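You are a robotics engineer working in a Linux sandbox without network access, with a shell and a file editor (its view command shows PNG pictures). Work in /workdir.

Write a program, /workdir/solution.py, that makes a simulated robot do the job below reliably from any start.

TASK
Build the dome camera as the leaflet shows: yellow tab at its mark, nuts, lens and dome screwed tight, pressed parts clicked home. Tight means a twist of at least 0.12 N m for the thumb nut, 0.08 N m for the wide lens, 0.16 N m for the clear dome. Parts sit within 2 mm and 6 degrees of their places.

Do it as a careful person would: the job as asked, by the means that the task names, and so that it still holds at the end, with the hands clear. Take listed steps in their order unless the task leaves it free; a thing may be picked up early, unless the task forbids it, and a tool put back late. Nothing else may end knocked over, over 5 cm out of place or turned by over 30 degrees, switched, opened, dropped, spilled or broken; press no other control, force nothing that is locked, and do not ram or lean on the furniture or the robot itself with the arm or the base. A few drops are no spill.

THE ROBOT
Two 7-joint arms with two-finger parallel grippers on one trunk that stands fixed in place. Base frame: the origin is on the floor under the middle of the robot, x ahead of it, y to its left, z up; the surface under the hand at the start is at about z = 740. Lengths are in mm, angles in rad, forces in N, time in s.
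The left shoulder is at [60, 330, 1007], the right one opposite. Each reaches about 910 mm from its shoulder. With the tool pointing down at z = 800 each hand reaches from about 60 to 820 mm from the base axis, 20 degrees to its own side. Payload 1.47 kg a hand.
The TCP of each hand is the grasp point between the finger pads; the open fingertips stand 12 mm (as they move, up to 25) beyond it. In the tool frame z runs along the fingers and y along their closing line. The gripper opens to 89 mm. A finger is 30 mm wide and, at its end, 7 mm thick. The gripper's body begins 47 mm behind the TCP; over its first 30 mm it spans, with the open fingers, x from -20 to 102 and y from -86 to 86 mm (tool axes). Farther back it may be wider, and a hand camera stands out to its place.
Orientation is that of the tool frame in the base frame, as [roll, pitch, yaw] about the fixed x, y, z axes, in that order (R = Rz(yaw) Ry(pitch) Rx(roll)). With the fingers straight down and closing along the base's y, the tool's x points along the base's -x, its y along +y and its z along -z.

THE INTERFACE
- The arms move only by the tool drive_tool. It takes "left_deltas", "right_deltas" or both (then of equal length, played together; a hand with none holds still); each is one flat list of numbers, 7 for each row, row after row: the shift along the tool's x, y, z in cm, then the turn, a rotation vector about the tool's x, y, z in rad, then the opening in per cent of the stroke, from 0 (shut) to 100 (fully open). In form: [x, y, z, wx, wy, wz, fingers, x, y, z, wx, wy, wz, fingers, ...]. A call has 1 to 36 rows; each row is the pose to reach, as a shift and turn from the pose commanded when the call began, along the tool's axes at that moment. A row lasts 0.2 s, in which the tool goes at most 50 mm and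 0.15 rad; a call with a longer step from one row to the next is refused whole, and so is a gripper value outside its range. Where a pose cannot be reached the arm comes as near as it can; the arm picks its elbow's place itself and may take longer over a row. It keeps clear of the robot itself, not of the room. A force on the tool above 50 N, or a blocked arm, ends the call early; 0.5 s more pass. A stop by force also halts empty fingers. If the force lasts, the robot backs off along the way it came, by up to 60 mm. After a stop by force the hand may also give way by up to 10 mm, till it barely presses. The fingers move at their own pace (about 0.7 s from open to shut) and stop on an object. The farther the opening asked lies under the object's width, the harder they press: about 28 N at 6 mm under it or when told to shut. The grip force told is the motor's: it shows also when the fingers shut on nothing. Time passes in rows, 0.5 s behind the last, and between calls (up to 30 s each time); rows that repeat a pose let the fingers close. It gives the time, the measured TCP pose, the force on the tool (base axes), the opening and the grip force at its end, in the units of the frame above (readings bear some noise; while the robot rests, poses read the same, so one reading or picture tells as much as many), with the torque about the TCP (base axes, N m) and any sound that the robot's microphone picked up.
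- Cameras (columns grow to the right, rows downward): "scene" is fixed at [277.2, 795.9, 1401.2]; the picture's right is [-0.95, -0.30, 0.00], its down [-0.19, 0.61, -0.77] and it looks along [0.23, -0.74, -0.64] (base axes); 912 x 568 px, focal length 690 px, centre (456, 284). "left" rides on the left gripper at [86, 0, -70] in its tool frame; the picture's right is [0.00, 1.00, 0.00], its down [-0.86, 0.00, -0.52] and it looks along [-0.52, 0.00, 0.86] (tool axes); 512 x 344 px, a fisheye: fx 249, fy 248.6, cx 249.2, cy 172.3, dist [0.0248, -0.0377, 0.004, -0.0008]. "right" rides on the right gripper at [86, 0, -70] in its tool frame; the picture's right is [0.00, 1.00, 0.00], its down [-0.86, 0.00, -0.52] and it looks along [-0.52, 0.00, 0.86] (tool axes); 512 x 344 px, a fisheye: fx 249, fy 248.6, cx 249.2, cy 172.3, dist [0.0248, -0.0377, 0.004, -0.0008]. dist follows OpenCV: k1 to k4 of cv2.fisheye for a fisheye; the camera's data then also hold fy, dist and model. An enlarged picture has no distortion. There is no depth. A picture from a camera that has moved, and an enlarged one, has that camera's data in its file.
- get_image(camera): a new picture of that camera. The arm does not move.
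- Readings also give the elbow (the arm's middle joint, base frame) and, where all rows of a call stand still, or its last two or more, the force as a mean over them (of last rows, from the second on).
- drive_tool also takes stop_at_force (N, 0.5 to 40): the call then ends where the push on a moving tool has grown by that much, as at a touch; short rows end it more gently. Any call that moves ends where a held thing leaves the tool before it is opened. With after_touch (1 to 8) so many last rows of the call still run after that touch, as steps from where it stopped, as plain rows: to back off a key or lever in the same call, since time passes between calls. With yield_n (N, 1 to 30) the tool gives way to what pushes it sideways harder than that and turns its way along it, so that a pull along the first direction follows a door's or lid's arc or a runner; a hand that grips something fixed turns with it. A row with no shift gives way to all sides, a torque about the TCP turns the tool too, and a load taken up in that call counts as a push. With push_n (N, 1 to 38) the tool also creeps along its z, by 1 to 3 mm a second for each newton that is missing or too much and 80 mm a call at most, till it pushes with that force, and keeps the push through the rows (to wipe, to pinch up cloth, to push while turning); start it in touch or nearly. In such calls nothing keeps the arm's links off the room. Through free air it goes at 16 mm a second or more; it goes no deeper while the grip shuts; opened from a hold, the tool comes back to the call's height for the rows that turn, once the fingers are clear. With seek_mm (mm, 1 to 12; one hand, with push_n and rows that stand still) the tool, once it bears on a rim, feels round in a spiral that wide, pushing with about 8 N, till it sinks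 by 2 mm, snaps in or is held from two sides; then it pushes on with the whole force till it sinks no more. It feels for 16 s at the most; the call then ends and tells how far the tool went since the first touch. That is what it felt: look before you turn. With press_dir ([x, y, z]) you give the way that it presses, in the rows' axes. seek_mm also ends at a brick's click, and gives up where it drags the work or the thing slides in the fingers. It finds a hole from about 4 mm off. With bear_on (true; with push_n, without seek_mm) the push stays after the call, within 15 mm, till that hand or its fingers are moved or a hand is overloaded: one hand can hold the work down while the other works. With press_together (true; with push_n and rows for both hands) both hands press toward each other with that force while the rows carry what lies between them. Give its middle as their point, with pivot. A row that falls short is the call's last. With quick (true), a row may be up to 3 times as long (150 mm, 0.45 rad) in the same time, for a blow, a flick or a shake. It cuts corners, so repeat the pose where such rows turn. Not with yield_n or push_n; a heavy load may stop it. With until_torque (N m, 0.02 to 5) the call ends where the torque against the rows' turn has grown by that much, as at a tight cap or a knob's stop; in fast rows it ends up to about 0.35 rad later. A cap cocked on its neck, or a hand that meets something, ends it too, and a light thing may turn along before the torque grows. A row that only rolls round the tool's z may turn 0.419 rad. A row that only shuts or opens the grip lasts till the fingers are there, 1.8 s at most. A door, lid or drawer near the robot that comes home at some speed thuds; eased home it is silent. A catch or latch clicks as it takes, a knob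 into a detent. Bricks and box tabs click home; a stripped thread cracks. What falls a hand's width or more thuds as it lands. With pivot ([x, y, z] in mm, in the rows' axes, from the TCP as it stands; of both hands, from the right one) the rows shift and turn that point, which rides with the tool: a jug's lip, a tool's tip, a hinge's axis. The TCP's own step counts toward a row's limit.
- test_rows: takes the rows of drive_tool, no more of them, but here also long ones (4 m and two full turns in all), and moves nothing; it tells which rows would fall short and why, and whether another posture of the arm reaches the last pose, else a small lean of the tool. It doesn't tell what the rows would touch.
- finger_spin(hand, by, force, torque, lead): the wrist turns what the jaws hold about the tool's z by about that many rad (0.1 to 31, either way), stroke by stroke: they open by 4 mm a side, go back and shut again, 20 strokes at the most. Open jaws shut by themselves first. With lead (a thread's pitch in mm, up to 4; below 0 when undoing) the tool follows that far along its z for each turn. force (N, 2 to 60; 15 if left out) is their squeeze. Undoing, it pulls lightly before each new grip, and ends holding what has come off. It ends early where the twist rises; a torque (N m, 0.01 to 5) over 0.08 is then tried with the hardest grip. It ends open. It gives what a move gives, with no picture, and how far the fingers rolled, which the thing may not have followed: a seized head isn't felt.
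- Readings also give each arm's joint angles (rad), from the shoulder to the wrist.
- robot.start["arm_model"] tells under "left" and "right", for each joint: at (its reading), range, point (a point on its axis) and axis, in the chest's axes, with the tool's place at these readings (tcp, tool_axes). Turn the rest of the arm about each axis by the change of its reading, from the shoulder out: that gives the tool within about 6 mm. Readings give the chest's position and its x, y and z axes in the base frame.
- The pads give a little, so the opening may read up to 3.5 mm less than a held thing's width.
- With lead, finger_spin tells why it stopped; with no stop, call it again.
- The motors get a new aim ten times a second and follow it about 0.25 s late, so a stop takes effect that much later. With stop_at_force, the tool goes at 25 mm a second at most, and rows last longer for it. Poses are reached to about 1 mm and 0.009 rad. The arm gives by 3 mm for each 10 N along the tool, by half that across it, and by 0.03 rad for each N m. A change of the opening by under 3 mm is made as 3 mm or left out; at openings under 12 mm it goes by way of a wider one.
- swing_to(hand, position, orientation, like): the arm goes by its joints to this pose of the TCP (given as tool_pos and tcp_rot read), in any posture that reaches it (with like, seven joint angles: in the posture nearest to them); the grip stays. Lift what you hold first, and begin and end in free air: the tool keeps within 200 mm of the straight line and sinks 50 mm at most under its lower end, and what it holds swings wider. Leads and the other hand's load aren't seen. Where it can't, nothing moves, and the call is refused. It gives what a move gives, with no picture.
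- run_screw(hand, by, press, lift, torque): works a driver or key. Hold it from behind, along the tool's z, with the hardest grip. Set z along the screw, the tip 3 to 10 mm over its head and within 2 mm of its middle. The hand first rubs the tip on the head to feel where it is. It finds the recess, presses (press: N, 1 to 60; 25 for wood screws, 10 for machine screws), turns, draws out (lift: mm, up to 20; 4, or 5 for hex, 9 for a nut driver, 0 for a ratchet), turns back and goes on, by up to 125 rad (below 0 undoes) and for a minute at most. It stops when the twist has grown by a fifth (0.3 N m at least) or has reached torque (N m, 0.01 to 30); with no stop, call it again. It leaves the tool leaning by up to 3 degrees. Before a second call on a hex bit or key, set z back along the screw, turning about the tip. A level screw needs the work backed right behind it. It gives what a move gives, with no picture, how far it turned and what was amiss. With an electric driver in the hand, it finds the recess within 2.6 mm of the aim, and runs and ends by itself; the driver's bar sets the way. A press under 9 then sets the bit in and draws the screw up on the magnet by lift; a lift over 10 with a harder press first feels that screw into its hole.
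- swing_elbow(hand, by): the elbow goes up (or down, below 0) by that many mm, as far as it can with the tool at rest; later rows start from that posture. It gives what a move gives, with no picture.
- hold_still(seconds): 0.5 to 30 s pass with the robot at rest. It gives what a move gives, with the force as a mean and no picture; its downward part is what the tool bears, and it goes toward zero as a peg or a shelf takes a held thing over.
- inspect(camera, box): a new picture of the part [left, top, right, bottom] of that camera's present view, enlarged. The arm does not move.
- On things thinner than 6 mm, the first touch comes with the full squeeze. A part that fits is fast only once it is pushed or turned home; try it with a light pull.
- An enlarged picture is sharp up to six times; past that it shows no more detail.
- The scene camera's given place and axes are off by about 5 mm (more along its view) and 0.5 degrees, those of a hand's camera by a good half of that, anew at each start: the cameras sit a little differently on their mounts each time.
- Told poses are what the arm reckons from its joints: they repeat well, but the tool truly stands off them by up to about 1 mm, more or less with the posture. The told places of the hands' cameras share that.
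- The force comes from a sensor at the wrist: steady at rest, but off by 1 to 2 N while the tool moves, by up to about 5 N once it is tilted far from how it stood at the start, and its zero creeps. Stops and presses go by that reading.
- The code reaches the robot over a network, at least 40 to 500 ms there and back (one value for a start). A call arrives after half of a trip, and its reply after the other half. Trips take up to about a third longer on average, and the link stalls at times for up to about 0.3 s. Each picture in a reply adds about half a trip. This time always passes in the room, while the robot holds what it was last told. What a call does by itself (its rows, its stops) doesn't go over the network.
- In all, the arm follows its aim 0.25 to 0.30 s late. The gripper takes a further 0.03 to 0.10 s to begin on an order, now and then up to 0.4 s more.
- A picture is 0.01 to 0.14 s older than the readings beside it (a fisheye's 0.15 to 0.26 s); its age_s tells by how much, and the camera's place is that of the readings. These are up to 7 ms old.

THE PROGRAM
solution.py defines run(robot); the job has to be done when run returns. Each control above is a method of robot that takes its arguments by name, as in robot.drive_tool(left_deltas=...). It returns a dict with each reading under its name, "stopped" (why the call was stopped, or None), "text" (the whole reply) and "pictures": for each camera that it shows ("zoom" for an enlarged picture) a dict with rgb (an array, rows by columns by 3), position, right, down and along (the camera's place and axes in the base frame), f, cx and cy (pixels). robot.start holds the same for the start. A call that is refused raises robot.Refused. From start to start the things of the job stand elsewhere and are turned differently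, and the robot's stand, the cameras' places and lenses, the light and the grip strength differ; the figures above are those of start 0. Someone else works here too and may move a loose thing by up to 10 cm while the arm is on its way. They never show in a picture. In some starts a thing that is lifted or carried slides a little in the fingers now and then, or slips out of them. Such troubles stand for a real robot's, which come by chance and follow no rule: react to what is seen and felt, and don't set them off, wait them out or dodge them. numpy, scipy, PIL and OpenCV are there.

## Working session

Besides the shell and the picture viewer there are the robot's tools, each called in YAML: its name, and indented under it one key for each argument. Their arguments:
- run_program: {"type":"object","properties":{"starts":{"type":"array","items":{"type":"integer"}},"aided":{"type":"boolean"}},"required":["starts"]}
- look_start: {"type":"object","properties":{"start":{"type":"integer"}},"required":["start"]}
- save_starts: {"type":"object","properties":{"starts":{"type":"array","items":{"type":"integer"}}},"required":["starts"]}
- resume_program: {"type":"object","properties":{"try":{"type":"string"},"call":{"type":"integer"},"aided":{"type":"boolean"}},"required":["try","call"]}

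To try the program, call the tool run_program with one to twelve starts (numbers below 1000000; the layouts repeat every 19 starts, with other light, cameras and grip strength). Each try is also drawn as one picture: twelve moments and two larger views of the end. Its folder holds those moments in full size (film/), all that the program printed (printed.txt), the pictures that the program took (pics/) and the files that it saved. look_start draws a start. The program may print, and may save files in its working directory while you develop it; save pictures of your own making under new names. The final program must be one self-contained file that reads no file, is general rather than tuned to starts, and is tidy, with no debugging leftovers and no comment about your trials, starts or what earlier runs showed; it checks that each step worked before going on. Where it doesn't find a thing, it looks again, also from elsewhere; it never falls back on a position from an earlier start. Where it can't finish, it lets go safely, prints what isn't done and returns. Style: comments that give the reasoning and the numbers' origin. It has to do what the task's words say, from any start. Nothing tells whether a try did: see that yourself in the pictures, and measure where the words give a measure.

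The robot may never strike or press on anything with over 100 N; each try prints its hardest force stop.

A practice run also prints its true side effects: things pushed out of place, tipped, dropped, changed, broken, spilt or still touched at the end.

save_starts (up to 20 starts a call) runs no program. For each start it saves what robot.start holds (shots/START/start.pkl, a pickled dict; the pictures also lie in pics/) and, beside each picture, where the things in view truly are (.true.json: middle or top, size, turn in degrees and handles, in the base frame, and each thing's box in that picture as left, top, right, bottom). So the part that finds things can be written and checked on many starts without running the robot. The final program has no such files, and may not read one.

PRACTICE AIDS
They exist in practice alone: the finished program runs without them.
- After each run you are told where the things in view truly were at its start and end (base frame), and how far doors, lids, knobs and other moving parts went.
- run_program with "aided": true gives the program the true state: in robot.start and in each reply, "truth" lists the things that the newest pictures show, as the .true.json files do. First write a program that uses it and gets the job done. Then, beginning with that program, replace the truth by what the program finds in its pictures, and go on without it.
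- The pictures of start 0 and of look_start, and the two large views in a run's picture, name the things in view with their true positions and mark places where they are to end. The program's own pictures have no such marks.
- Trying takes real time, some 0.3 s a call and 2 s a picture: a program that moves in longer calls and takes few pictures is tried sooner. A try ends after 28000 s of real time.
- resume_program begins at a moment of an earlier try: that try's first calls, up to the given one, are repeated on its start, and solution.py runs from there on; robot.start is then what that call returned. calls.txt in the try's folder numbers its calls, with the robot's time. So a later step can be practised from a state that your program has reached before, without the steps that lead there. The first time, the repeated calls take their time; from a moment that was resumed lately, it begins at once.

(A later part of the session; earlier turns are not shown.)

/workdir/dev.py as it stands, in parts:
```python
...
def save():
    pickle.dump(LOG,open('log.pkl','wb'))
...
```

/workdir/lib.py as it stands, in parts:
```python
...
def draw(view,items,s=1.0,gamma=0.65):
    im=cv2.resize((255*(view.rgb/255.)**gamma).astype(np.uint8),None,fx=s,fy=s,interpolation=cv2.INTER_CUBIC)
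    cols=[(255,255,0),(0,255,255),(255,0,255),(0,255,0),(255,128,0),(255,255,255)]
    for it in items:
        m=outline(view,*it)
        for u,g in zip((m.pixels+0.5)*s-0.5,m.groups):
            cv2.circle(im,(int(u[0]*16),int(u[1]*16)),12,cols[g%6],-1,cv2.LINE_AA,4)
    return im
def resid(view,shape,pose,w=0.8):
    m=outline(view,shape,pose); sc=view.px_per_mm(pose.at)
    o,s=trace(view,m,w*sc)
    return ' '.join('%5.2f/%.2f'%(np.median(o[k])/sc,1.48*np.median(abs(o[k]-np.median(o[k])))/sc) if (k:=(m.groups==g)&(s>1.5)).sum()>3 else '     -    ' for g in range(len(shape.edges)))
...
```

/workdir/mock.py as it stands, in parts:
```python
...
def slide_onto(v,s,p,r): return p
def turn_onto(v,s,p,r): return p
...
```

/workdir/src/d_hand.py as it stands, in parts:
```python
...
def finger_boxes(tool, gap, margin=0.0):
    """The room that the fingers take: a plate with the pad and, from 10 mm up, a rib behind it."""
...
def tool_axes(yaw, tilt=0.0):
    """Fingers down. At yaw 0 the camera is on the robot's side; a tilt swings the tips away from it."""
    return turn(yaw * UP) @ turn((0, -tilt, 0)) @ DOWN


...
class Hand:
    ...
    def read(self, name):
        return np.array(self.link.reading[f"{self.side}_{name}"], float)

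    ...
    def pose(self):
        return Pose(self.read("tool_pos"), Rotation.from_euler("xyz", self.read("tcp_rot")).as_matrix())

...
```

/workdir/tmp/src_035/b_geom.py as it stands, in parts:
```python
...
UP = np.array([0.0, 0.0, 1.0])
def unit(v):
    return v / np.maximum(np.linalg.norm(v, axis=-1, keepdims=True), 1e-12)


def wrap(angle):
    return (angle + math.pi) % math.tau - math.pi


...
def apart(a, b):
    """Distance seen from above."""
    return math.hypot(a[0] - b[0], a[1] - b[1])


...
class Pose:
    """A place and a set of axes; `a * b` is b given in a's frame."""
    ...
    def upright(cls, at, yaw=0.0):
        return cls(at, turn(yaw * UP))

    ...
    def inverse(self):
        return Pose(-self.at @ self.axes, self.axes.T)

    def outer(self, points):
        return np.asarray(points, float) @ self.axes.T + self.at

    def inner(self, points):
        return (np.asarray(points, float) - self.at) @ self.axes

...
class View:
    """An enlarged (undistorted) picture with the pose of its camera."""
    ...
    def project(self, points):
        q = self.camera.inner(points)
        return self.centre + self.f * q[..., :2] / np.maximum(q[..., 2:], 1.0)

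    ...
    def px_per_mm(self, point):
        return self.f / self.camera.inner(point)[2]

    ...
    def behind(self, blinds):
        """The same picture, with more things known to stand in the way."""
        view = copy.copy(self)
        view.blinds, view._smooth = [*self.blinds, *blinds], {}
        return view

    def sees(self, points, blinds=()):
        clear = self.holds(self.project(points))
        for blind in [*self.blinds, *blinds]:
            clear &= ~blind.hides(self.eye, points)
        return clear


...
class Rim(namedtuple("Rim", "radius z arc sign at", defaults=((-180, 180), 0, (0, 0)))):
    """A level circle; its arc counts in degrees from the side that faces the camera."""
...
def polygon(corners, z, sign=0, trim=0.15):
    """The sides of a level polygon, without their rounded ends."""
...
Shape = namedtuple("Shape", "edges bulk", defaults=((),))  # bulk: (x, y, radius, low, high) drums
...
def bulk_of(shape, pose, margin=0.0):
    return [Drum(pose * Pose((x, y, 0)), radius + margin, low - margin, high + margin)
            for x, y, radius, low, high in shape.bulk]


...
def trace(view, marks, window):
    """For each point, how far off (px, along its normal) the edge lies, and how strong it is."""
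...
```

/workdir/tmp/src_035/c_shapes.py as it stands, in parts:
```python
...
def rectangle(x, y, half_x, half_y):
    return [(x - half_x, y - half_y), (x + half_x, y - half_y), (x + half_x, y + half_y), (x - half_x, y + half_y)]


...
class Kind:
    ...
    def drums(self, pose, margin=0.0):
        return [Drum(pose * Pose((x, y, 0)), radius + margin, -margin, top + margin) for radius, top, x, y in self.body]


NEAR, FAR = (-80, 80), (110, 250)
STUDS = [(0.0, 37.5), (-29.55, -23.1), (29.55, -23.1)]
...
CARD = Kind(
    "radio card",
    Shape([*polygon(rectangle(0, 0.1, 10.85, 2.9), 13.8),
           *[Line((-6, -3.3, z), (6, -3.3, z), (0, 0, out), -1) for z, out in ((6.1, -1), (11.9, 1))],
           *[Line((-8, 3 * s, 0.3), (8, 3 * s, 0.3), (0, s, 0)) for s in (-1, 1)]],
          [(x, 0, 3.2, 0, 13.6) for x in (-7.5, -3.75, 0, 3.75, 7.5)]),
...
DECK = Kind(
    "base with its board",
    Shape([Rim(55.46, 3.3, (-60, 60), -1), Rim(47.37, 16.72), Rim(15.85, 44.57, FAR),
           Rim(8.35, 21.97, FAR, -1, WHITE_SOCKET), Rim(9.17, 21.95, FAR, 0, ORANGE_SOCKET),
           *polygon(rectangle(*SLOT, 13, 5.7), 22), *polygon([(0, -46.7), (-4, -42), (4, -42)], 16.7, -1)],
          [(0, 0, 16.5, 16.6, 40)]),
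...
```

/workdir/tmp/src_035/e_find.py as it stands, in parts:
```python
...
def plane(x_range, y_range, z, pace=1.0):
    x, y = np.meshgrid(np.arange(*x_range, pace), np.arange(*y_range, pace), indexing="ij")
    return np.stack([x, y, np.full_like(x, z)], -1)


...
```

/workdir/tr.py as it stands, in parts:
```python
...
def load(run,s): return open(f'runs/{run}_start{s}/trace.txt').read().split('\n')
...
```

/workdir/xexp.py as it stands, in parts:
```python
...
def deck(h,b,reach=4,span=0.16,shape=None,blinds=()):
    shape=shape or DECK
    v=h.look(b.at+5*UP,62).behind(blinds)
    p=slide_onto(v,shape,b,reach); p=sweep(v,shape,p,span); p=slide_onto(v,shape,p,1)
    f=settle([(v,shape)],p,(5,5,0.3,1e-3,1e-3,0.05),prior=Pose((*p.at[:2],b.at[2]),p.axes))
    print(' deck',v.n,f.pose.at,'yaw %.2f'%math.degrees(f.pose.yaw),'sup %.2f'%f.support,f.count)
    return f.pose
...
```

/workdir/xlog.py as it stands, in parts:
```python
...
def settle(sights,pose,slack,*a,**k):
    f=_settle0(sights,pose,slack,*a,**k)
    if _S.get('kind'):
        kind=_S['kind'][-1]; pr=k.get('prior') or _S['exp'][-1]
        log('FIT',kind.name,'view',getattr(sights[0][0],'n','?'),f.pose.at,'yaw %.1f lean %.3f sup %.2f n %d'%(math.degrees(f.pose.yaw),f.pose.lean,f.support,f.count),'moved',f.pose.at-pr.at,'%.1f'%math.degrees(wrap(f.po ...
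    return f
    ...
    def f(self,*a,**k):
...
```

```bash
cd /workdir && cat >> lib.py <<'E'
_VC={}
def runviews(run,s):
    if (run,s) not in _VC: _VC[run,s]={(v:=json.loads(l))['n']:v for l in open(f'/workdir/runs/{run}_start{s}/views.jsonl')}
    return _VC[run,s]
def getview(run,s,n):
    d=runviews(run,s)[n]; p=f'/workdir/runs/{run}_start{s}/pics/{n:03d}_zoom'
    j=json.load(open(p+'.json')); tool=Pose(d['tool'][0],np.array(d['tool'][1]))
    v=View(dict(rgb=np.array(Image.open(p+'.png').convert('RGB')),f=j['f'],cx=j['cx'],cy=j['cy']),Pose(d['cam'][0],np.array(d['cam'][1])),finger_boxes(tool,d['gap'],1.0))
    v.tool=tool; v.gap=d['gap']; v.truth=d['truth']; v.n=n; v.side=d['side']; return v
def truepose(v,name,near=None):
    c=[t for t in v.truth if t['name']==name and 'centre' in t]
    if not c: return None
    t=min(c,key=lambda t:apart(t['centre'],near)) if near is not None else c[0]
    return Pose.upright((*t['centre'][:2],t['foot_top_z'][0]),math.radians(t['yaw']))
E
cat > t19.py <<'E'
from lib import *
ims=[]
for s,n,at,yaw in ((45,618,(523.25,26.8,738.91),62.2),(45,659,(523.34,27,739.01),60),(41,573,(546.99,-47.46,739.21),69.4),(46,728,(577.29,44.25,740.74),100.8)):
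    v=getview('036',s,n); print(v.rgb.shape,v.px_per_mm(np.array(at)+15*UP))
    ims.append(draw(v,[(DECK.shape,Pose.upright(at,math.radians(yaw)))],1.0))
Image.fromarray(np.vstack([np.hstack(ims[:2]),np.hstack(ims[2:])])).save('tmp/m.png')
E
python3 t19.py
```

```text
Traceback (most recent call last):
  File "/workdir/t19.py", line 4, in <module>
    v=getview('036',s,n); print(v.rgb.shape,v.px_per_mm(np.array(at)+15*UP))
  File "/workdir/lib.py", line 39, in getview
    j=json.load(open(p+'.json')); tool=Pose(d['tool'][0],np.array(d['tool'][1]))
                ~~~~^^^^^^^^^^^
FileNotFoundError: [Errno 2] No such file or directory: '/workdir/runs/036_start45/pics/618_zoom.json'
```

View /workdir/tmp/m.png

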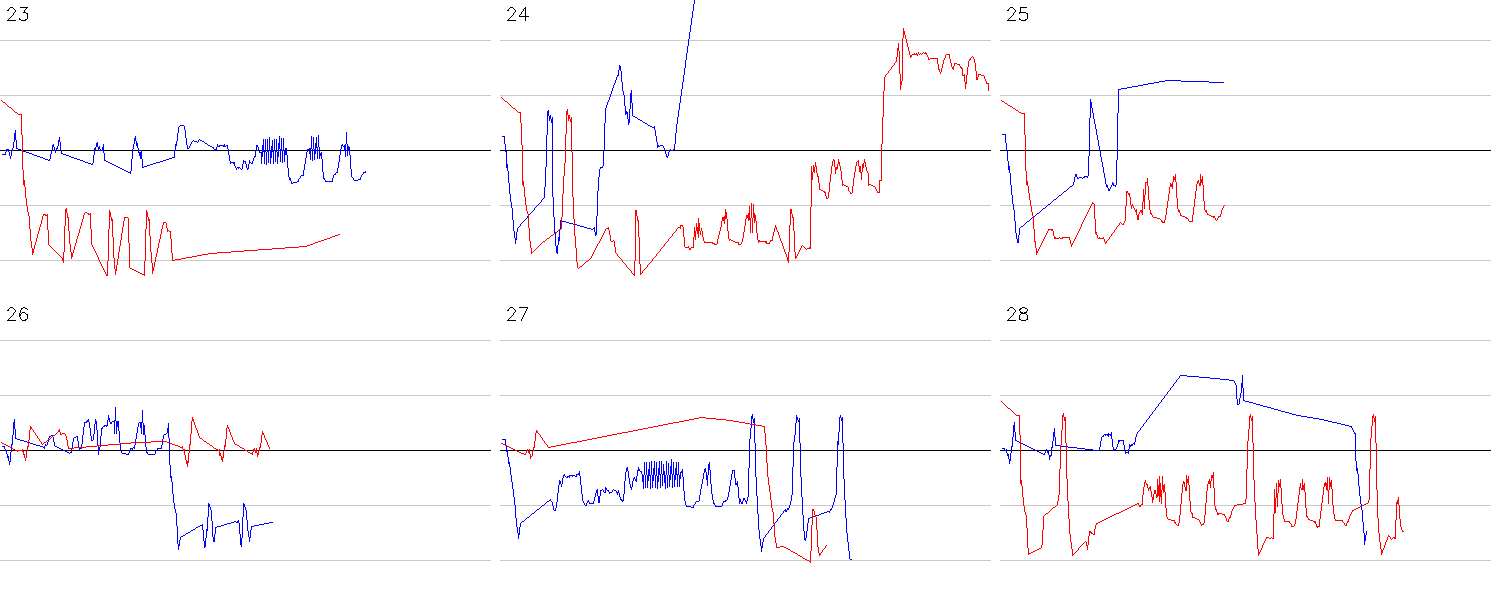

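```bash
cd /workdir && for s in 39 41 45 46; do ls runs/036_start$s/pics | grep zoom.png | sed 's/_zoom.png//' | sort -n | tr '\n' ' '; echo; done; du -sh runs/036_start45; df -h /workdir | tail -1
```

```text
004 006 008 011 015 019 024 028 032 037 039 042 044 048 052 057 061 064 070 076 077 086 087 090 096 097 106 107 112 118 119 131 132 137 142 143 154 155 157 165 168 174 175 184 185 227 231 285 286 288 295 299 304 305 314 315 334 361 364 367 419 420 422 430 433 438 439 447 448 481 484 488 491 494 538 539 541 556 575 578 581 584 587 593 599 603 612 621 626 631 636 648 658 663 664 679 680 691 692 717 719 721 724 727 729 736 740 749 759 764 769 811 813 817 821 824 827 833 836 845 855 860 866 873 888 913 915 917 920 922 924 930 934 943 952 957 963 967 975 977 980 985 990 999 1005 1009 1018 1027 1032 1037 1043 1048 1049 1059 1060 1073 1074 1077 1083 1084 1092 1093 1109 1110 1125 1127 1130 1134 1137 1140 1147 1151 1160 1170 1175 1181 1184 1217 1220 1223 1227 1230 1233 1240 1243 1252 1261 1266 1271 1274 
004 006 008 011 014 018 023 027 030 034 037 039 041 044 048 053 058 064 070 077 078 089 090 093 099 100 111 112 118 124 125 134 135 139 145 146 157 158 160 168 171 177 178 210 211 244 247 250 253 257 260 315 316 318 325 329 334 335 345 346 365 372 375 379 382 385 388 391 394 398 401 452 453 455 462 466 471 472 488 489 512 530 533 536 593 594 596 608 620 625 626 672 673 689 690 702 703 705 710 711 721 722 741 742 744 750 751 759 760 771 772 775 780 781 790 791 808 809 813 819 820 827 828 841 847 850 853 857 860 863 868 871 874 878 882 885 890 893 896 899 902 906 910 913 916 920 923 927 931 934 937 940 943 947 951 955 958 961 964 968 972 975 978 981 984 988 992 995 998 1002 1006 1012 1016 1019 1022 1025 1028 1037 1041 1044 1047 1051 1054 1063 1067 1070 1073 1076 1080 1086 1090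 1093 1096 1099 1102 1108 1113 1116 1119 1122 1125 1134 1138 1141 1144 1147 1150 1158 1162 1165 1168 1171 1175 1181 1185 1188 1191 1194 1197 1201 1206 1209 1212 1215 1218 1225 1229 1232 1235 1238 1241 1247 1251 1254 1257 1260 1263 1272 1276 1279 1283 1287 1294 1303 1307 1310 1313 1316 1319 1326 1331 1334 1337 1340 1343 1351 1355 1358 1361 1364 1367 1376 1380 1383 1386 1389 1393 1401 1406 1409 1412 1415 1418 1427 1431 1434 1437 1440 1443 1451 1455 1458 1461 1464 1467 1473 1477 1481 1484 1487 1491 1498 
004 006 008 011 013 018 023 029 035 041 044 046 048 052 056 061 064 068 075 081 082 095 096 102 108 109 119 120 123 129 130 143 144 147 153 154 164 165 169 176 181 187 188 212 213 249 253 260 262 264 268 270 272 277 280 284 287 290 293 299 300 312 315 318 369 370 372 379 383 388 389 399 400 442 445 448 499 500 502 510 514 519 520 531 532 573 576 580 640 641 643 656 667 672 673 714 715 752 753 802 804 807 811 814 818 823 825 827 830 832 834 838 843 844 888 889 931 932 987 990 993 997 1000 1003 1007 1010 1013 1016 1019 1023 1025 1036 1041 1042 1052 1053 1062 1063 1067 1072 1073 1082 1083 1102 1103 1109 1112 1115 1119 1122 1125 1130 1133 1136 1139 1142 1145 1150 1151 1169 1170 1172 1177 1178 1187 1188 1201 1202 1204 1209 1210 1217 1218 1230 1231 1234 1239 1240 1250 1251 1265 1266 1268 1273 1274 1285 1286 1325 1328 1331 1334 1337 1342 1346 1349 1352 1356 1359 1362 1369 1370 1397 1398 1402 1412 1414 1416 1419 1421 1423 1430 1433 1442 1451 1457 1462 1465 1472 1473 1514 1517 1520 1523 1526 1529 1535 1538 1547 1556 1561 1566 1572 1573 1594 1595 
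007 009 012 014 018 021 026 030 034 039 041 044 046 050 053 058 062 066 070 084 090 091 118 119 122 128 129 141 142 146 151 152 164 165 167 175 176 184 185 187 196 198 204 205 214 215 248 251 255 258 261 264 322 323 325 332 337 342 343 353 354 389 392 395 399 459 460 462 470 472 478 479 488 489 524 527 530 534 546 548 551 555 559 565 571 574 578 582 588 593 602 603 612 627 630 633 636 639 643 649 652 656 660 666 670 678 679 688 704 707 710 713 716 720 726 729 734 738 743 748 753 767 779 785 786 812 813 823 824 827 838 843 844 853 854 873 874 876 881 882 889 890 904 905 907 913 914 923 924 939 940 942 947 948 958 959 979 980 984 989 990 998 999 1096 1103 1104 1120 1121 1144 1145 1148 1154 1155 1165 1166 1179 1180 1183 1188 1189 1200 1201 1222 1223 1225 1230 1231 1239 1240 
81M	runs/036_start45
/dev/vda        252G  3.6G   78G   5% /
```

```bash
cd /workdir && python3 - <<'E'
import re
s=open('lib.py').read()
s=s.replace("d=runviews(run,s)[n]; p=f'/workdir/runs/{run}_start{s}/pics/{n:03d}_zoom'","""d=runviews(run,s)[n]; D=f'/workdir/runs/{run}_start{s}'
    calls=[int(l.split()[0]) for l in open(D+'/calls.txt') if 'inspect' in l]
    p=sorted(glob.glob(D+'/pics/*_zoom.png'),key=lambda f:int(f.split('/')[-1].split('_')[0]))[calls.index(n)][:-4]""")
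open('lib.py','w').write(s)
E
python3 t19.py
```

```text
(512, 512, 3) 3.5240068042314805
(512, 512, 3) 3.539419490859686
(512, 512, 3) 3.540363204671988
(512, 512, 3) 3.5787859587418906
```

View /workdir/tmp/m.png

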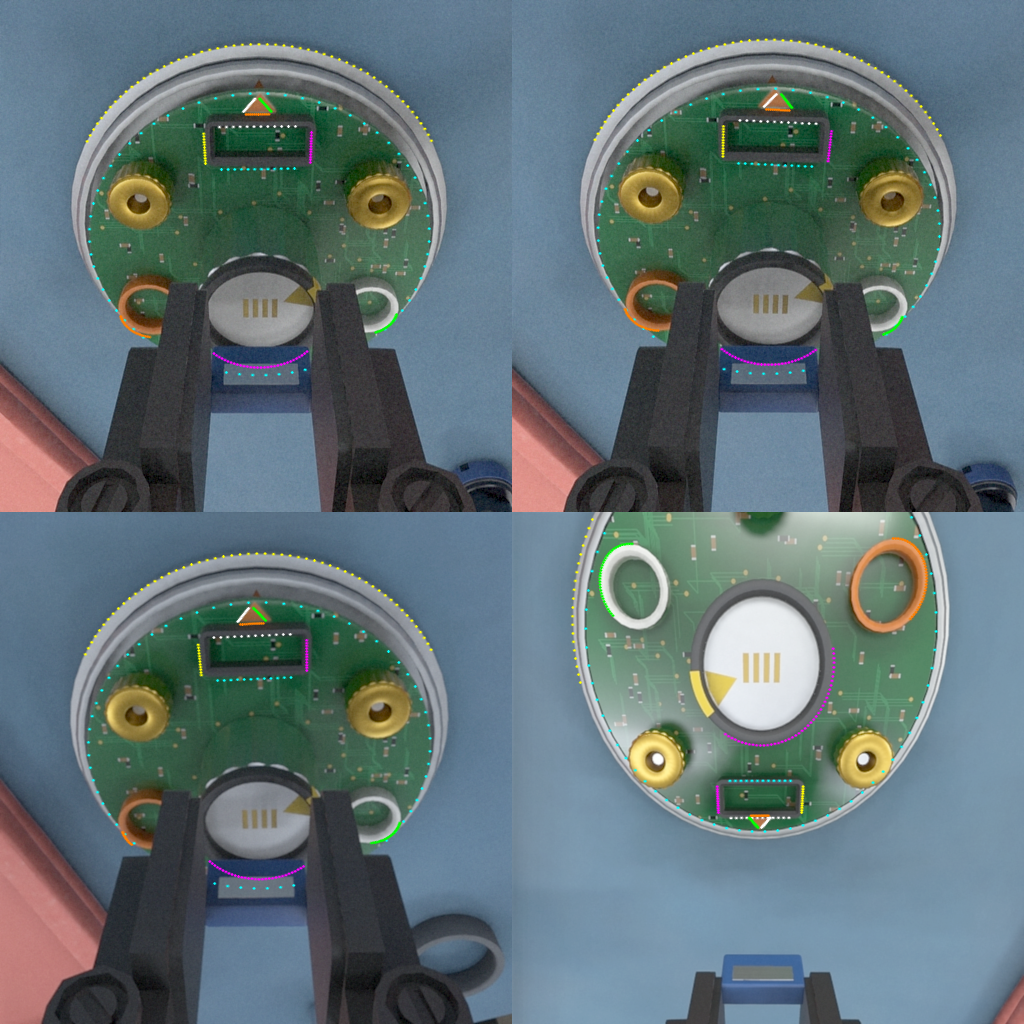

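```bash
cd /workdir && cat > t20.py <<'E'
from lib import *
def fits(run,s,name):
    for l in open(f'runs/{run}_start{s}/trace.txt'):
        m=re.search(r'FIT '+name+r' view (\d+) \[(.*?)\] yaw (\S+) lean \S+ sup (\S+) n (\d+)',l)
        if m: yield int(m[1]),Pose.upright([float(x) for x in m[2].split()],math.radians(float(m[3]))),float(m[4]),int(m[5])
if __name__=='__main__':
  acc=[];cells=plane((-18,18),(-50,-24),22,0.05)
  for s,b in ((39,576),(41,542),(42,650),(43,621),(45,587),(46,691)):
    for n,p,sup,c in fits('036',s,'base with its board'):
        if n<b and sup>0.75 and c>280:
            v=getview('036',s,n); pts=p.outer(cells)
            if v.sees(pts[::20,::20],bulk_of(DECK.shape,p)).all():
                im=cv2.remap(v.rgb,v.project(pts).astype(np.float32),None,cv2.INTER_CUBIC).astype(float); acc.append(im)
  print(len(acc)); m=np.mean(acc,0); sd=np.std([a/a.mean() for a in acc],0)
  im=np.clip(255*(m/m.max())**0.7,0,255).astype(np.uint8).transpose(1,0,2).copy()
  Image.fromarray(im).save('tmp/m.png')
  g=m[...,1]-0.5*(m[...,0]+m[...,2])
  a=g[:,int((-35.3+50)/.05)-30:int((-35.3+50)/.05)+30].mean(1); print(np.c_[np.arange(-18,18,.05),a][np.r_[80:180:5,540:640:5]].T)
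  a=g[200:520].mean(0); print(np.c_[np.arange(-50,-24,.05),a][np.r_[150:260:5,330:440:5]].T)
E
python3 t20.py
```

```text
8
[[-14.   -13.75 -13.5  -13.25 -13.   -12.75 -12.5  -12.25 -12.   -11.75 -11.5  -11.25 -11.   -10.75 -10.5  -10.25 -10.    -9.75  -9.5   -9.25   9.     9.25   9.5
    9.75  10.    10.25  10.5   10.75  11.    11.25  11.5   11.75  12.    12.25  12.5   12.75  13.    13.25  13.5   13.75]
 [ 14.76  13.18  10.51   6.93   3.56   1.26   0.7    1.62   3.02   5.08   7.02   8.44   9.26  10.24  11.32  12.21  12.81  13.41  13.89  14.2   18.37  16.71  15.1
   13.76  13.39  13.18  12.33  11.16   9.87   8.67   7.32   5.3    2.82   0.92   0.41   1.3    3.36   7.1   11.09  14.41]]
[[-42.5  -42.25 -42.   -41.75 -41.5  -41.25 -41.   -40.75 -40.5  -40.25 -40.   -39.75 -39.5  -39.25 -39.   -38.75 -38.5  -38.25 -38.   -37.75 -37.5  -37.25 -33.5
  -33.25 -33.   -32.75 -32.5  -32.25 -32.   -31.75 -31.5  -31.25 -31.   -30.75 -30.5  -30.25 -30.   -29.75 -29.5  -29.25 -29.   -28.75 -28.5  -28.25]
 [ 11.64   9.75   7.84   5.75   3.39   1.3    0.15  -0.25  -0.38  -0.17   0.98   3.78   7.75  10.92  12.89  14.19  15.01  15.58  16.32  17.23  17.95  18.67  20.58
   19.74  18.32  16.63  15.29  13.96  12.12   9.66   6.73   4.05   2.15   0.93   0.09  -0.2    0.51   3.17   7.46  11.7   14.29  15.38  16.12  16.72]]
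```

View /workdir/tmp/m.png

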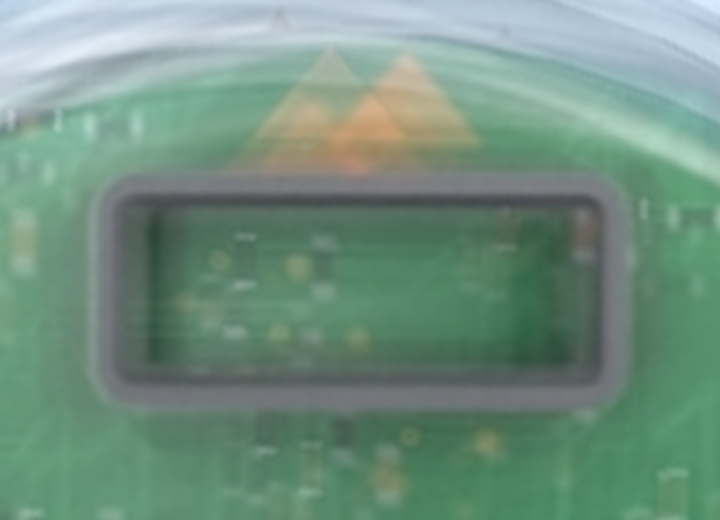

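```bash
cd /workdir && cat > t21.py <<'E'
from t20 import *
SL=(0,-35.5)
shape=Shape([*[e for e in DECK.shape.edges if not isinstance(e,Line)],*polygon(rectangle(*SL,13.35,5.95),22),*polygon(rectangle(*SL,11.95,4.7),22,1),
   *[Rim(2.9,27.9,sign=1,at=s) for s in STUDS],*[Rim(7.5,27.55,FAR,at=s) for s in STUDS]],DECK.shape.bulk)
for s,a,b in ((45,587,1000),(41,542,648),(46,691,765),(39,576,635),(42,650,715),(43,621,668)):
    L=[l for l in open(f'runs/036_start{s}/trace.txt') if l[:4].strip().isdigit() and a<=int(l[:4])<=b]
    on=False
    for l in L:
        m=re.search(r'FIT (.*) view (\d+) \[(.*?)\] yaw (\S+)',l)
        if m:
            p=Pose.upright([float(x) for x in m[3].split()],math.radians(float(m[4])))
            if m[1]=='radio card': card=(int(m[2]),p)
            else: deck=(int(m[2]),p)
        if ' INSERT ' in l:
            v=getview('036',s,deck[0]); vc=getview('036',s,card[0]); held=vc.tool.inverse()*card[1]
            v=v.behind(CARD.drums(v.tool*held,1))
            p=slide_onto(v,shape,turn_onto(v,shape,deck[1],0.1),1.5)
            f=settle([(v,shape)],p,(5,5,0.3,1e-3,1e-3,0.05)); on=True; out=[]
            print(s,deck[0],'yaw old %.1f new %.1f true %.0f sup %.2f'%(math.degrees(deck[1].yaw),math.degrees(f.pose.yaw),math.degrees(truepose(v,'round board').yaw),f.support),f.pose.at-deck[1].at,'held',held.at,'camside',np.sign(f.pose.inner(v.eye)[1]+35))
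            vt=v.tool
        if on and 'STOP' in l:
            m=re.search(r'\. [LR] \d+ \[(.*?)\] y(\S+)',l); at=np.array([float(x) for x in m[1].split()])
            t=Pose(at,tool_axes(float(m[2]))); c=f.pose.inverse()*t*held
            out.append('(%.1f %.1f %.0f°%s)'%(c.at[0],c.at[1]+35.5,math.degrees(wrap(2*c.yaw)/2),' IN' if at[2]<792 else ''))
        if '= insert' in l: print('   ',' '.join(out[::2] if 'False' in l else out)); on=False
E
python3 t21.py; for s in 39 41 42 43 45 46; do python3 - <<E
import json
V=[json.loads(l) for l in open('/workdir/runs/036_start$s/views.jsonl')]
for v in V[::-1]:
    d={t['name']:t for t in v['truth']}
    if 'radio card' in d and 'camera base' in d: print($s,v['n'],d['radio card'],d['camera base']['yaw']); break
E
done
```

```text
45 618 yaw old 62.2 new 61.6 true 61 sup 0.72 [-0.03  0.04  0.27] held [-11.31  -0.    32.82] camside -1.0
    (0.8 0.2 1°) (0.7 -0.9 1°) (1.8 0.1 1°) (1.1 0.1 0°) (-0.1 1.3 0°) (-0.4 -0.2 0°) (0.0 -0.7 0°)
45 659 yaw old 60.0 new 61.7 true 62 sup 0.69 [-0.02 -0.02  0.16] held [-11.32   0.    32.78] camside -1.0
    (-0.6 -0.3 -2°) (-0.4 -0.6 -2°) (-0.4 0.2 -2°) (-0.4 0.5 -2°) (-1.0 0.1 -2°) (-1.2 0.7 -2°) (-1.3 -0.5 -2°)
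45 696 yaw old 60.1 new 61.8 true 62 sup 0.68 [ 0.05 -0.01  0.36] held [-11.37   0.    32.71] camside -1.0
    (-0.9 -0.1 -2°) (-0.5 -0.3 -2°) (0.2 0.1 -2°) (-0.0 0.8 -2°) (-1.6 0.6 -2°) (-2.1 0.1 -2°) (-1.4 -0.3 -2°)
45 785 yaw old 60.4 new 61.9 true 62 sup 0.64 [ 0.1  -0.03  0.53] held [-11.14  -0.    32.58] camside -1.0
    (-1.4 -0.4 -2°) (-0.6 -1.0 -2°) (-0.3 0.5 -1°) (-0.3 0.5 -1°) (-1.4 1.3 -2°) (-1.6 -0.1 -2°) (-1.9 -1.4 -2°)
45 829 yaw old 60.5 new 61.9 true 62 sup 0.63 [ 0.1  -0.    0.59] held [-11.15   0.    32.46] camside -1.0
    (-1.1 -0.0 -1°) (-0.8 -0.9 -2°) (-0.7 -0.1 -2°) (-0.6 1.3 -1°) (-1.3 0.7 -1°) (-1.2 -0.2 -2°) (-1.0 -1.0 -1°)
45 871 yaw old 60.3 new 61.9 true 62 sup 0.63 [0.07 0.01 0.44] held [-11.18  -0.    32.36] camside -1.0
    (-1.4 0.2 -2°) (-0.5 -0.9 -2°) (0.0 -0.2 -2°) (-0.2 0.6 -2°) (-1.4 0.7 -1°) (-1.6 0.0 -1°) (-1.5 -1.3 -2°)
45 979 yaw old 61.8 new 61.7 true 62 sup 0.70 [-0.21  0.35  0.07] held [11.94 -0.   32.75] camside 1.0
    (0.0 -0.1 0° IN)
41 573 yaw old 69.4 new 67.8 true 68 sup 0.66 [ 0.06 -0.04  0.53] held [-12.49  -0.    32.68] camside -1.0
    (0.8 -0.1 2°) (1.4 -0.7 2°) (2.0 -0.3 2°) (1.0 0.2 2°) (0.7 0.5 2°) (0.3 -0.1 2°) (0.6 -0.5 2°)
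41 619 yaw old 67.2 new 67.7 true 68 sup 0.64 [0.06 0.03 0.54] held [-12.48   0.    32.6 ] camside -1.0
    (-0.3 -0.6 -0°) (-0.3 -0.6 -1°) (-0.3 -1.5 -0° IN)
46 728 yaw old 100.8 new 100.7 true 101 sup 0.82 [-0.17 -0.03 -0.22] held [12.08  0.   32.94] camside 1.0
    (0.6 0.0 0°) (-0.4 0.4 0°) (-0.5 -1.3 0°) (0.2 0.1 0°) (0.7 -0.4 0°) (0.7 -0.4 0°) (0.0 0.1 -0° IN)
39 608 yaw old 76.2 new 77.1 true 77 sup 0.68 [ 0.1  -0.05  0.56] held [-11.81   0.    32.75] camside -1.0
    (-0.9 0.0 -1°) (-1.0 0.0 -1°) (-0.4 -1.1 -2° IN)
42 689 yaw old 69.1 new 68.4 true 68 sup 0.68 [ 0.12 -0.12  0.73] held [-12.11   0.01  32.68] camside -1.0
    (0.9 -0.1 1°) (0.5 -0.3 1°) (0.6 -1.4 0° IN)
43 653 yaw old 77.7 new 77.5 true 77 sup 0.67 [ 0.13 -0.14  0.56] held [-11.94  -0.    32.75] camside -1.0
    (0.3 0.0 -0°) (0.5 0.8 0° IN)
39 1206 {'name': 'radio card', 'centre': [603.0, -27.0, 764.0], 'size': [22.0, 7.0, 14.0], 'yaw': -104.0, 'tilt': 0, 'foot_top_z': [757.0, 771.0]} 77.0
41 1428 {'name': 'radio card', 'centre': [593.0, -28.0, 771.0], 'size': [22.0, 7.0, 14.0], 'yaw': -112.0, 'tilt': 10, 'foot_top_z': [762.0, 780.0]} 68.0
42 1098 {'name': 'radio card', 'centre': [615.0, -76.0, 764.0], 'size': [22.0, 7.0, 14.0], 'yaw': -114.0, 'tilt': 0, 'foot_top_z': [757.0, 771.0]} 66.0
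43 1286 {'name': 'radio card', 'centre': [477.0, -70.0, 764.0], 'size': [22.0, 7.0, 14.0], 'yaw': -77.0, 'tilt': 0, 'foot_top_z': [757.0, 771.0]} 103.0
45 1524 {'name': 'radio card', 'centre': [564.0, 18.0, 764.0], 'size': [22.0, 7.0, 14.0], 'yaw': -104.0, 'tilt': 0, 'foot_top_z': [757.0, 771.0]} 76.0
46 1174 {'name': 'radio card', 'centre': [606.0, 54.0, 764.0], 'size': [22.0, 7.0, 14.0], 'yaw': -75.0, 'tilt': 0, 'foot_top_z': [757.0, 771.0]} 105.0
```

```bash
cd /workdir && cat > t22.py <<'E'
from t20 import *
ims=[]
for s,ns in ((45,(612,617,784,978)),(46,(721,727)),(41,(567,572))):
    for n,p,sup,c in fits('036',s,'radio card'):
        if n in ns:
            v=getview('036',s,n); im=draw(v,[(CARD.shape,p)],1.5)
            u=v.project(p.at+7*UP)*1.5; h=int(20*v.px_per_mm(p.at)*1.5)
            im=cv2.getRectSubPix(im,(2*h,2*h),(float(u[0]),float(u[1]))); ims.append(cv2.resize(im,(400,400),interpolation=cv2.INTER_AREA)); print(s,n,resid(v,CARD.shape,p),p.inner(v.eye))
Image.fromarray(np.vstack([np.hstack(ims[:4]),np.hstack(ims[4:8])])).save('tmp/m.png')
E
python3 t22.py
```

```text
45 612  0.44/0.08  0.03/0.02  0.07/0.02 -0.61/0.03  0.20/0.04  0.02/0.04  0.14/0.04      -     [  3.05 -98.65 156.67]
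45 617 -0.12/0.03      -      0.03/0.04      -      0.07/0.05 -0.04/0.04 -0.01/0.06      -     [  0.97 -99.64 102.3 ]
45 784 -0.09/0.02      -      0.11/0.00      -      0.05/0.01  0.13/0.02  0.01/0.07      -     [  2.65 -99.28 101.86]
45 978  0.16/0.05      -     -0.21/0.08      -          -          -          -      0.15/0.05 [ -2.21  76.28 102.38]
46 721  0.63/0.01 -0.02/0.02  0.07/0.02 -0.03/0.01      -          -          -     -0.10/0.02 [ -1.61  74.02 144.32]
46 727  0.23/0.01      -     -0.23/0.02      -          -          -          -      0.04/0.01 [-2.4  73.82 98.79]
41 567  0.20/0.01 -0.08/0.02  0.17/0.03 -0.07/0.01  0.15/0.00  0.05/0.03  0.03/0.03      -     [  0.38 -96.38 147.73]
41 572  0.06/0.08      -      0.06/0.00      -      0.09/0.01 -0.02/0.02  0.01/0.05      -     [  0.16 -97.12 101.55]
```

View /workdir/tmp/m.png

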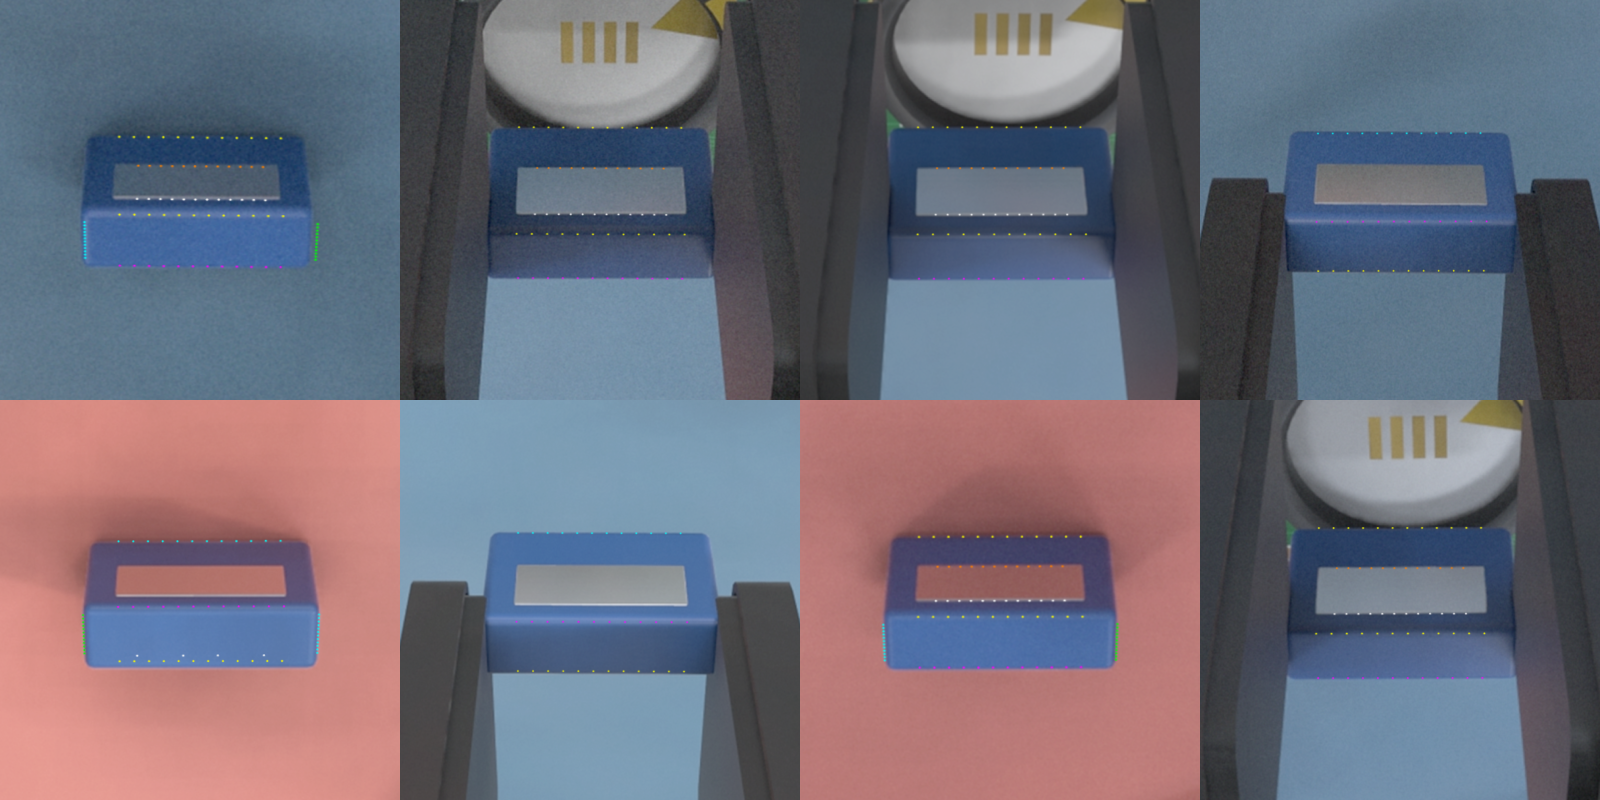

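```bash
cd /workdir && cat > t23.py <<'E'
from lib import *
import sys,collections
R=collections.defaultdict(list)
for d in sorted(glob.glob('runs/%s_start*'%sys.argv[1])):
    s=int(d.split('start')[1]); V=runviews(sys.argv[1],s); ctx=''
    for l in open(d+'/trace.txt'):
        if 'STANDING_PROUD' in l: ctx='P'
        if '= standing' in l or 'TROUBLE' in l: ctx=''
        m=re.search(r'FIT (.*) view (\d+) \[(.*?)\] yaw (\S+) lean \S+ sup (\S+).*true-fit \[(.*?)\] yaw (\S+)',l)
        if m:
            at=np.array(m[3].split(),float); e=np.array(m[6].split(),float); v=V[int(m[2])]
            if np.linalg.norm(e)>5: continue
            away=unit((np.array(v['tool'][0])-v['cam'][0])*(1,1,0)); side=np.cross(UP,away)
            held=m[1] not in('base','base with its board','base with its housing') and at[2]>752 and ctx!='P'
            tilt=Pose(axes=np.array(v['tool'][1])).lean>0.1
            R[m[1],'held' if held else 'proud' if ctx else 'lying','tilt' if tilt else ''].append([e@away,e@side,e[2],float(m[5])])
for k in sorted(R):
    a=np.array(R[k]); print('%-40s n %3d'%(' '.join(k),len(a)),'mean',a.mean(0),'sd',a.std(0)[:3],'minsup %.2f'%a[:,3].min())
E
python3 t23.py 036
```

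```text
base lying                               n  32 mean [ 0.26  0.08 -0.09  0.92] sd [0.63 0.61 0.36] minsup 0.85
base proud                               n  23 mean [ 0.34  0.14 -0.18  0.9 ] sd [0.52 0.64 0.4 ] minsup 0.84
base with its board lying                n 214 mean [ 0.59 -0.13  0.45  0.67] sd [0.69 0.64 0.44] minsup 0.32
base with its board lying tilt           n   4 mean [ 0.52  0.54 -0.16  0.65] sd [1.68 0.48 0.18] minsup 0.47
base with its board proud                n 127 mean [ 0.44 -0.05  0.13  0.7 ] sd [0.65 0.63 0.34] minsup 0.42
base with its housing lying              n   6 mean [ 0.04  0.2  -0.17  0.78] sd [0.61 0.36 0.29] minsup 0.73
base with its housing proud              n  19 mean [ 0.3   0.12 -0.31  0.79] sd [0.56 0.48 0.5 ] minsup 0.72
board held                               n   7 mean [ 1.1  -0.31 -0.23  0.86] sd [0.38 0.36 0.47] minsup 0.80
board lying                              n   7 mean [ 0.88 -0.32 -0.14  0.9 ] sd [0.5  0.36 0.22] minsup 0.82
board proud                              n   7 mean [ 0.3  -0.24 -0.06  0.75] sd [0.52 0.58 0.36] minsup 0.69
dome liner held                          n   3 mean [ 1.33 -0.09 -0.25  0.69] sd [0.37 0.28 0.43] minsup 0.66
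dome liner lying                         n   3 mean [ 0.33 -0.27 -0.13  0.8 ] sd [0.71 0.18 0.25] minsup 0.69
dome liner proud                         n   8 mean [-0.04  0.32 -0.73  0.68] sd [0.5  0.44 1.44] minsup 0.57
drying capsule held                      n   5 mean [ 0.56 -0.23  0.1   0.73] sd [0.46 0.48 0.16] minsup 0.59
drying capsule lying                     n   6 mean [ 0.89  0.13 -0.13  0.87] sd [0.57 0.31 0.04] minsup 0.76
drying capsule lying tilt                n   2 mean [-0.54 -0.53  0.01  0.83] sd [0.25 0.17 0.01] minsup 0.77
drying capsule proud                     n  12 mean [ 0.63 -0.04 -0.91  0.9 ] sd [0.48 0.58 0.52] minsup 0.43
infrared ring held                       n   5 mean [0.45 0.15 0.41 0.81] sd [0.12 0.36 0.35] minsup 0.66
infrared ring lying                      n   7 mean [0.55 0.2  0.19 0.88] sd [0.42 0.51 0.15] minsup 0.84
infrared ring proud                      n   9 mean [0.51 0.31 0.03 0.75] sd [0.38 0.32 1.32] minsup 0.53
light seal held tilt                     n   4 mean [ 0.77  0.49 -0.26  0.88] sd [0.15 0.46 0.48] minsup 0.83
light seal lying tilt                    n   5 mean [ 0.86  0.25 -0.11  0.69] sd [0.75 1.76 0.13] minsup 0.48
light seal proud                         n   8 mean [-0.02  0.26 -0.2   0.83] sd [0.49 0.44 0.6 ] minsup 0.78
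microphone held                          n   6 mean [ 0.19  0.36 -0.04  1.  ] sd [0.39 0.31 0.38] minsup 0.98
microphone lying                         n   7 mean [-0.26  0.07  0.02  1.  ] sd [0.48 0.34 0.04] minsup 0.99
microphone proud                         n  12 mean [ 0.04  0.26 -0.34  0.98] sd [0.59 0.44 0.38] minsup 0.92
night module held                        n   6 mean [ 0.43 -0.17  0.17  0.71] sd [0.41 0.55 0.34] minsup 0.67
night module lying                       n   7 mean [0.49 0.02 0.07 0.67] sd [0.66 0.36 0.13] minsup 0.55
night module proud                       n  12 mean [ 0.49 -0.2  -0.61  0.72] sd [0.32 0.66 1.  ] minsup 0.56
radio card held                          n  13 mean [ 1.39 -0.07  0.11  0.97] sd [0.49 0.42 0.35] minsup 0.80
radio card lying                         n  16 mean [ 0.85  0.04 -0.01  0.84] sd [0.57 0.5  0.13] minsup 0.67
radio card lying tilt                    n   9 mean [-1.14 -0.13 -0.14  0.79] sd [0.8  0.75 0.08] minsup 0.72
radio card proud                         n  12 mean [ 0.12 -0.03  0.54  0.67] sd [0.45 0.52 1.64] minsup 0.51
spacer sleeve held                       n  23 mean [0.66 0.09 0.16 0.95] sd [0.73 0.61 0.33] minsup 0.80
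spacer sleeve lying                      n  25 mean [0.44 0.03 0.03 0.98] sd [0.62 0.64 0.1 ] minsup 0.90
spacer sleeve lying tilt                 n   1 mean [ 0.05 -0.41 -0.15  1.  ] sd [0. 0. 0.] minsup 1.00
spacer sleeve proud                      n  23 mean [0.15 0.18 0.02 0.84] sd [0.5  0.53 0.46] minsup 0.78
thumb nut held                           n  21 mean [ 0.18 -0.23  0.13  0.94] sd [0.62 0.33 0.35] minsup 0.91
thumb nut lying                          n  21 mean [ 0.14 -0.17  0.05  0.99] sd [0.47 0.48 0.08] minsup 0.97
thumb nut proud                          n  46 mean [ 0.14 -0.24  0.09  0.88] sd [0.58 0.5  0.92] minsup 0.77
wide lens held                           n   4 mean [-0.58  0.33  0.05  0.98] sd [0.44 0.37 0.27] minsup 0.95
wide lens lying                          n   4 mean [0.12 0.32 0.14 0.9 ] sd [0.37 0.3  0.25] minsup 0.88
wide lens proud                          n   8 mean [-0.56 -0.18  0.49  0.82] sd [0.42 0.31 0.32] minsup 0.76
```

```bash
cd /workdir && cat > t24.py <<'E'
from lib import *
import collections
R=collections.defaultdict(set)
for s in (39,41,42,43,45,46):
    for n,v in runviews('036',s).items():
        d={t['name']:t for t in v['truth'] if 'centre' in t}
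        if 'round board' in d and 'camera base' in d and d['round board']['foot_top_z'][0]==755 and apart(d['round board']['centre'],d['camera base']['centre'])<3:
            b=d['round board']; P=Pose.upright((*b['centre'][:2],740),math.radians(b['yaw']))
            for k in ('radio card','drying capsule','microphone','night module','infrared ring','wide lens','light seal'):
                if k in d and apart(d[k]['centre'],b['centre'])<45 and d[k]['foot_top_z'][0]<(759 if k[0] in 'rdm' else 796):
                    R[k].add((s,*P.inner((*d[k]['centre'][:2],d[k]['foot_top_z'][0])).round(2),(d[k]['yaw']-d['camera base']['yaw']+180)%360-180))
for k in R:
    a=np.array(list(R[k])); print(k,len(a),a[:,1:4].mean(0),a[:,1:4].std(0), {int(s):sorted(set(a[a[:,0]==s,4].astype(int).tolist())) for s in set(a[:,0])} if k[0] in 'ni' else '')
E
python3 t24.py
```

```text
radio card 44 [  0.02 -36.04  17.11] [0.51 0.46 0.32] 
microphone 39 [-31.88  16.83  17.15] [0.45 0.48 0.36] 
night module 15 [-0.05 -0.08 41.4 ] [0.19 0.3  0.49] {39: [0], 41: [-2], 42: [-4, -3], 43: [-6], 45: [-1, 0], 46: [-1, 0]}
drying capsule 43 [31.85 16.97 17.  ] [0.52 0.55 0.  ] 
infrared ring 16 [ 0.05  0.07 45.31] [0.4  0.14 0.46] {41: [63], 42: [-155, -154, -149], 43: [-59, -54], 45: [122, 136, 137], 46: [-168, -167, -16, -15]}
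wide lens 12 [ 0.    0.   54.33] [0.   0.   0.47] 
light seal 12 [-0.   -0.01 53.  ] [0.56 0.52 0.  ] 
```

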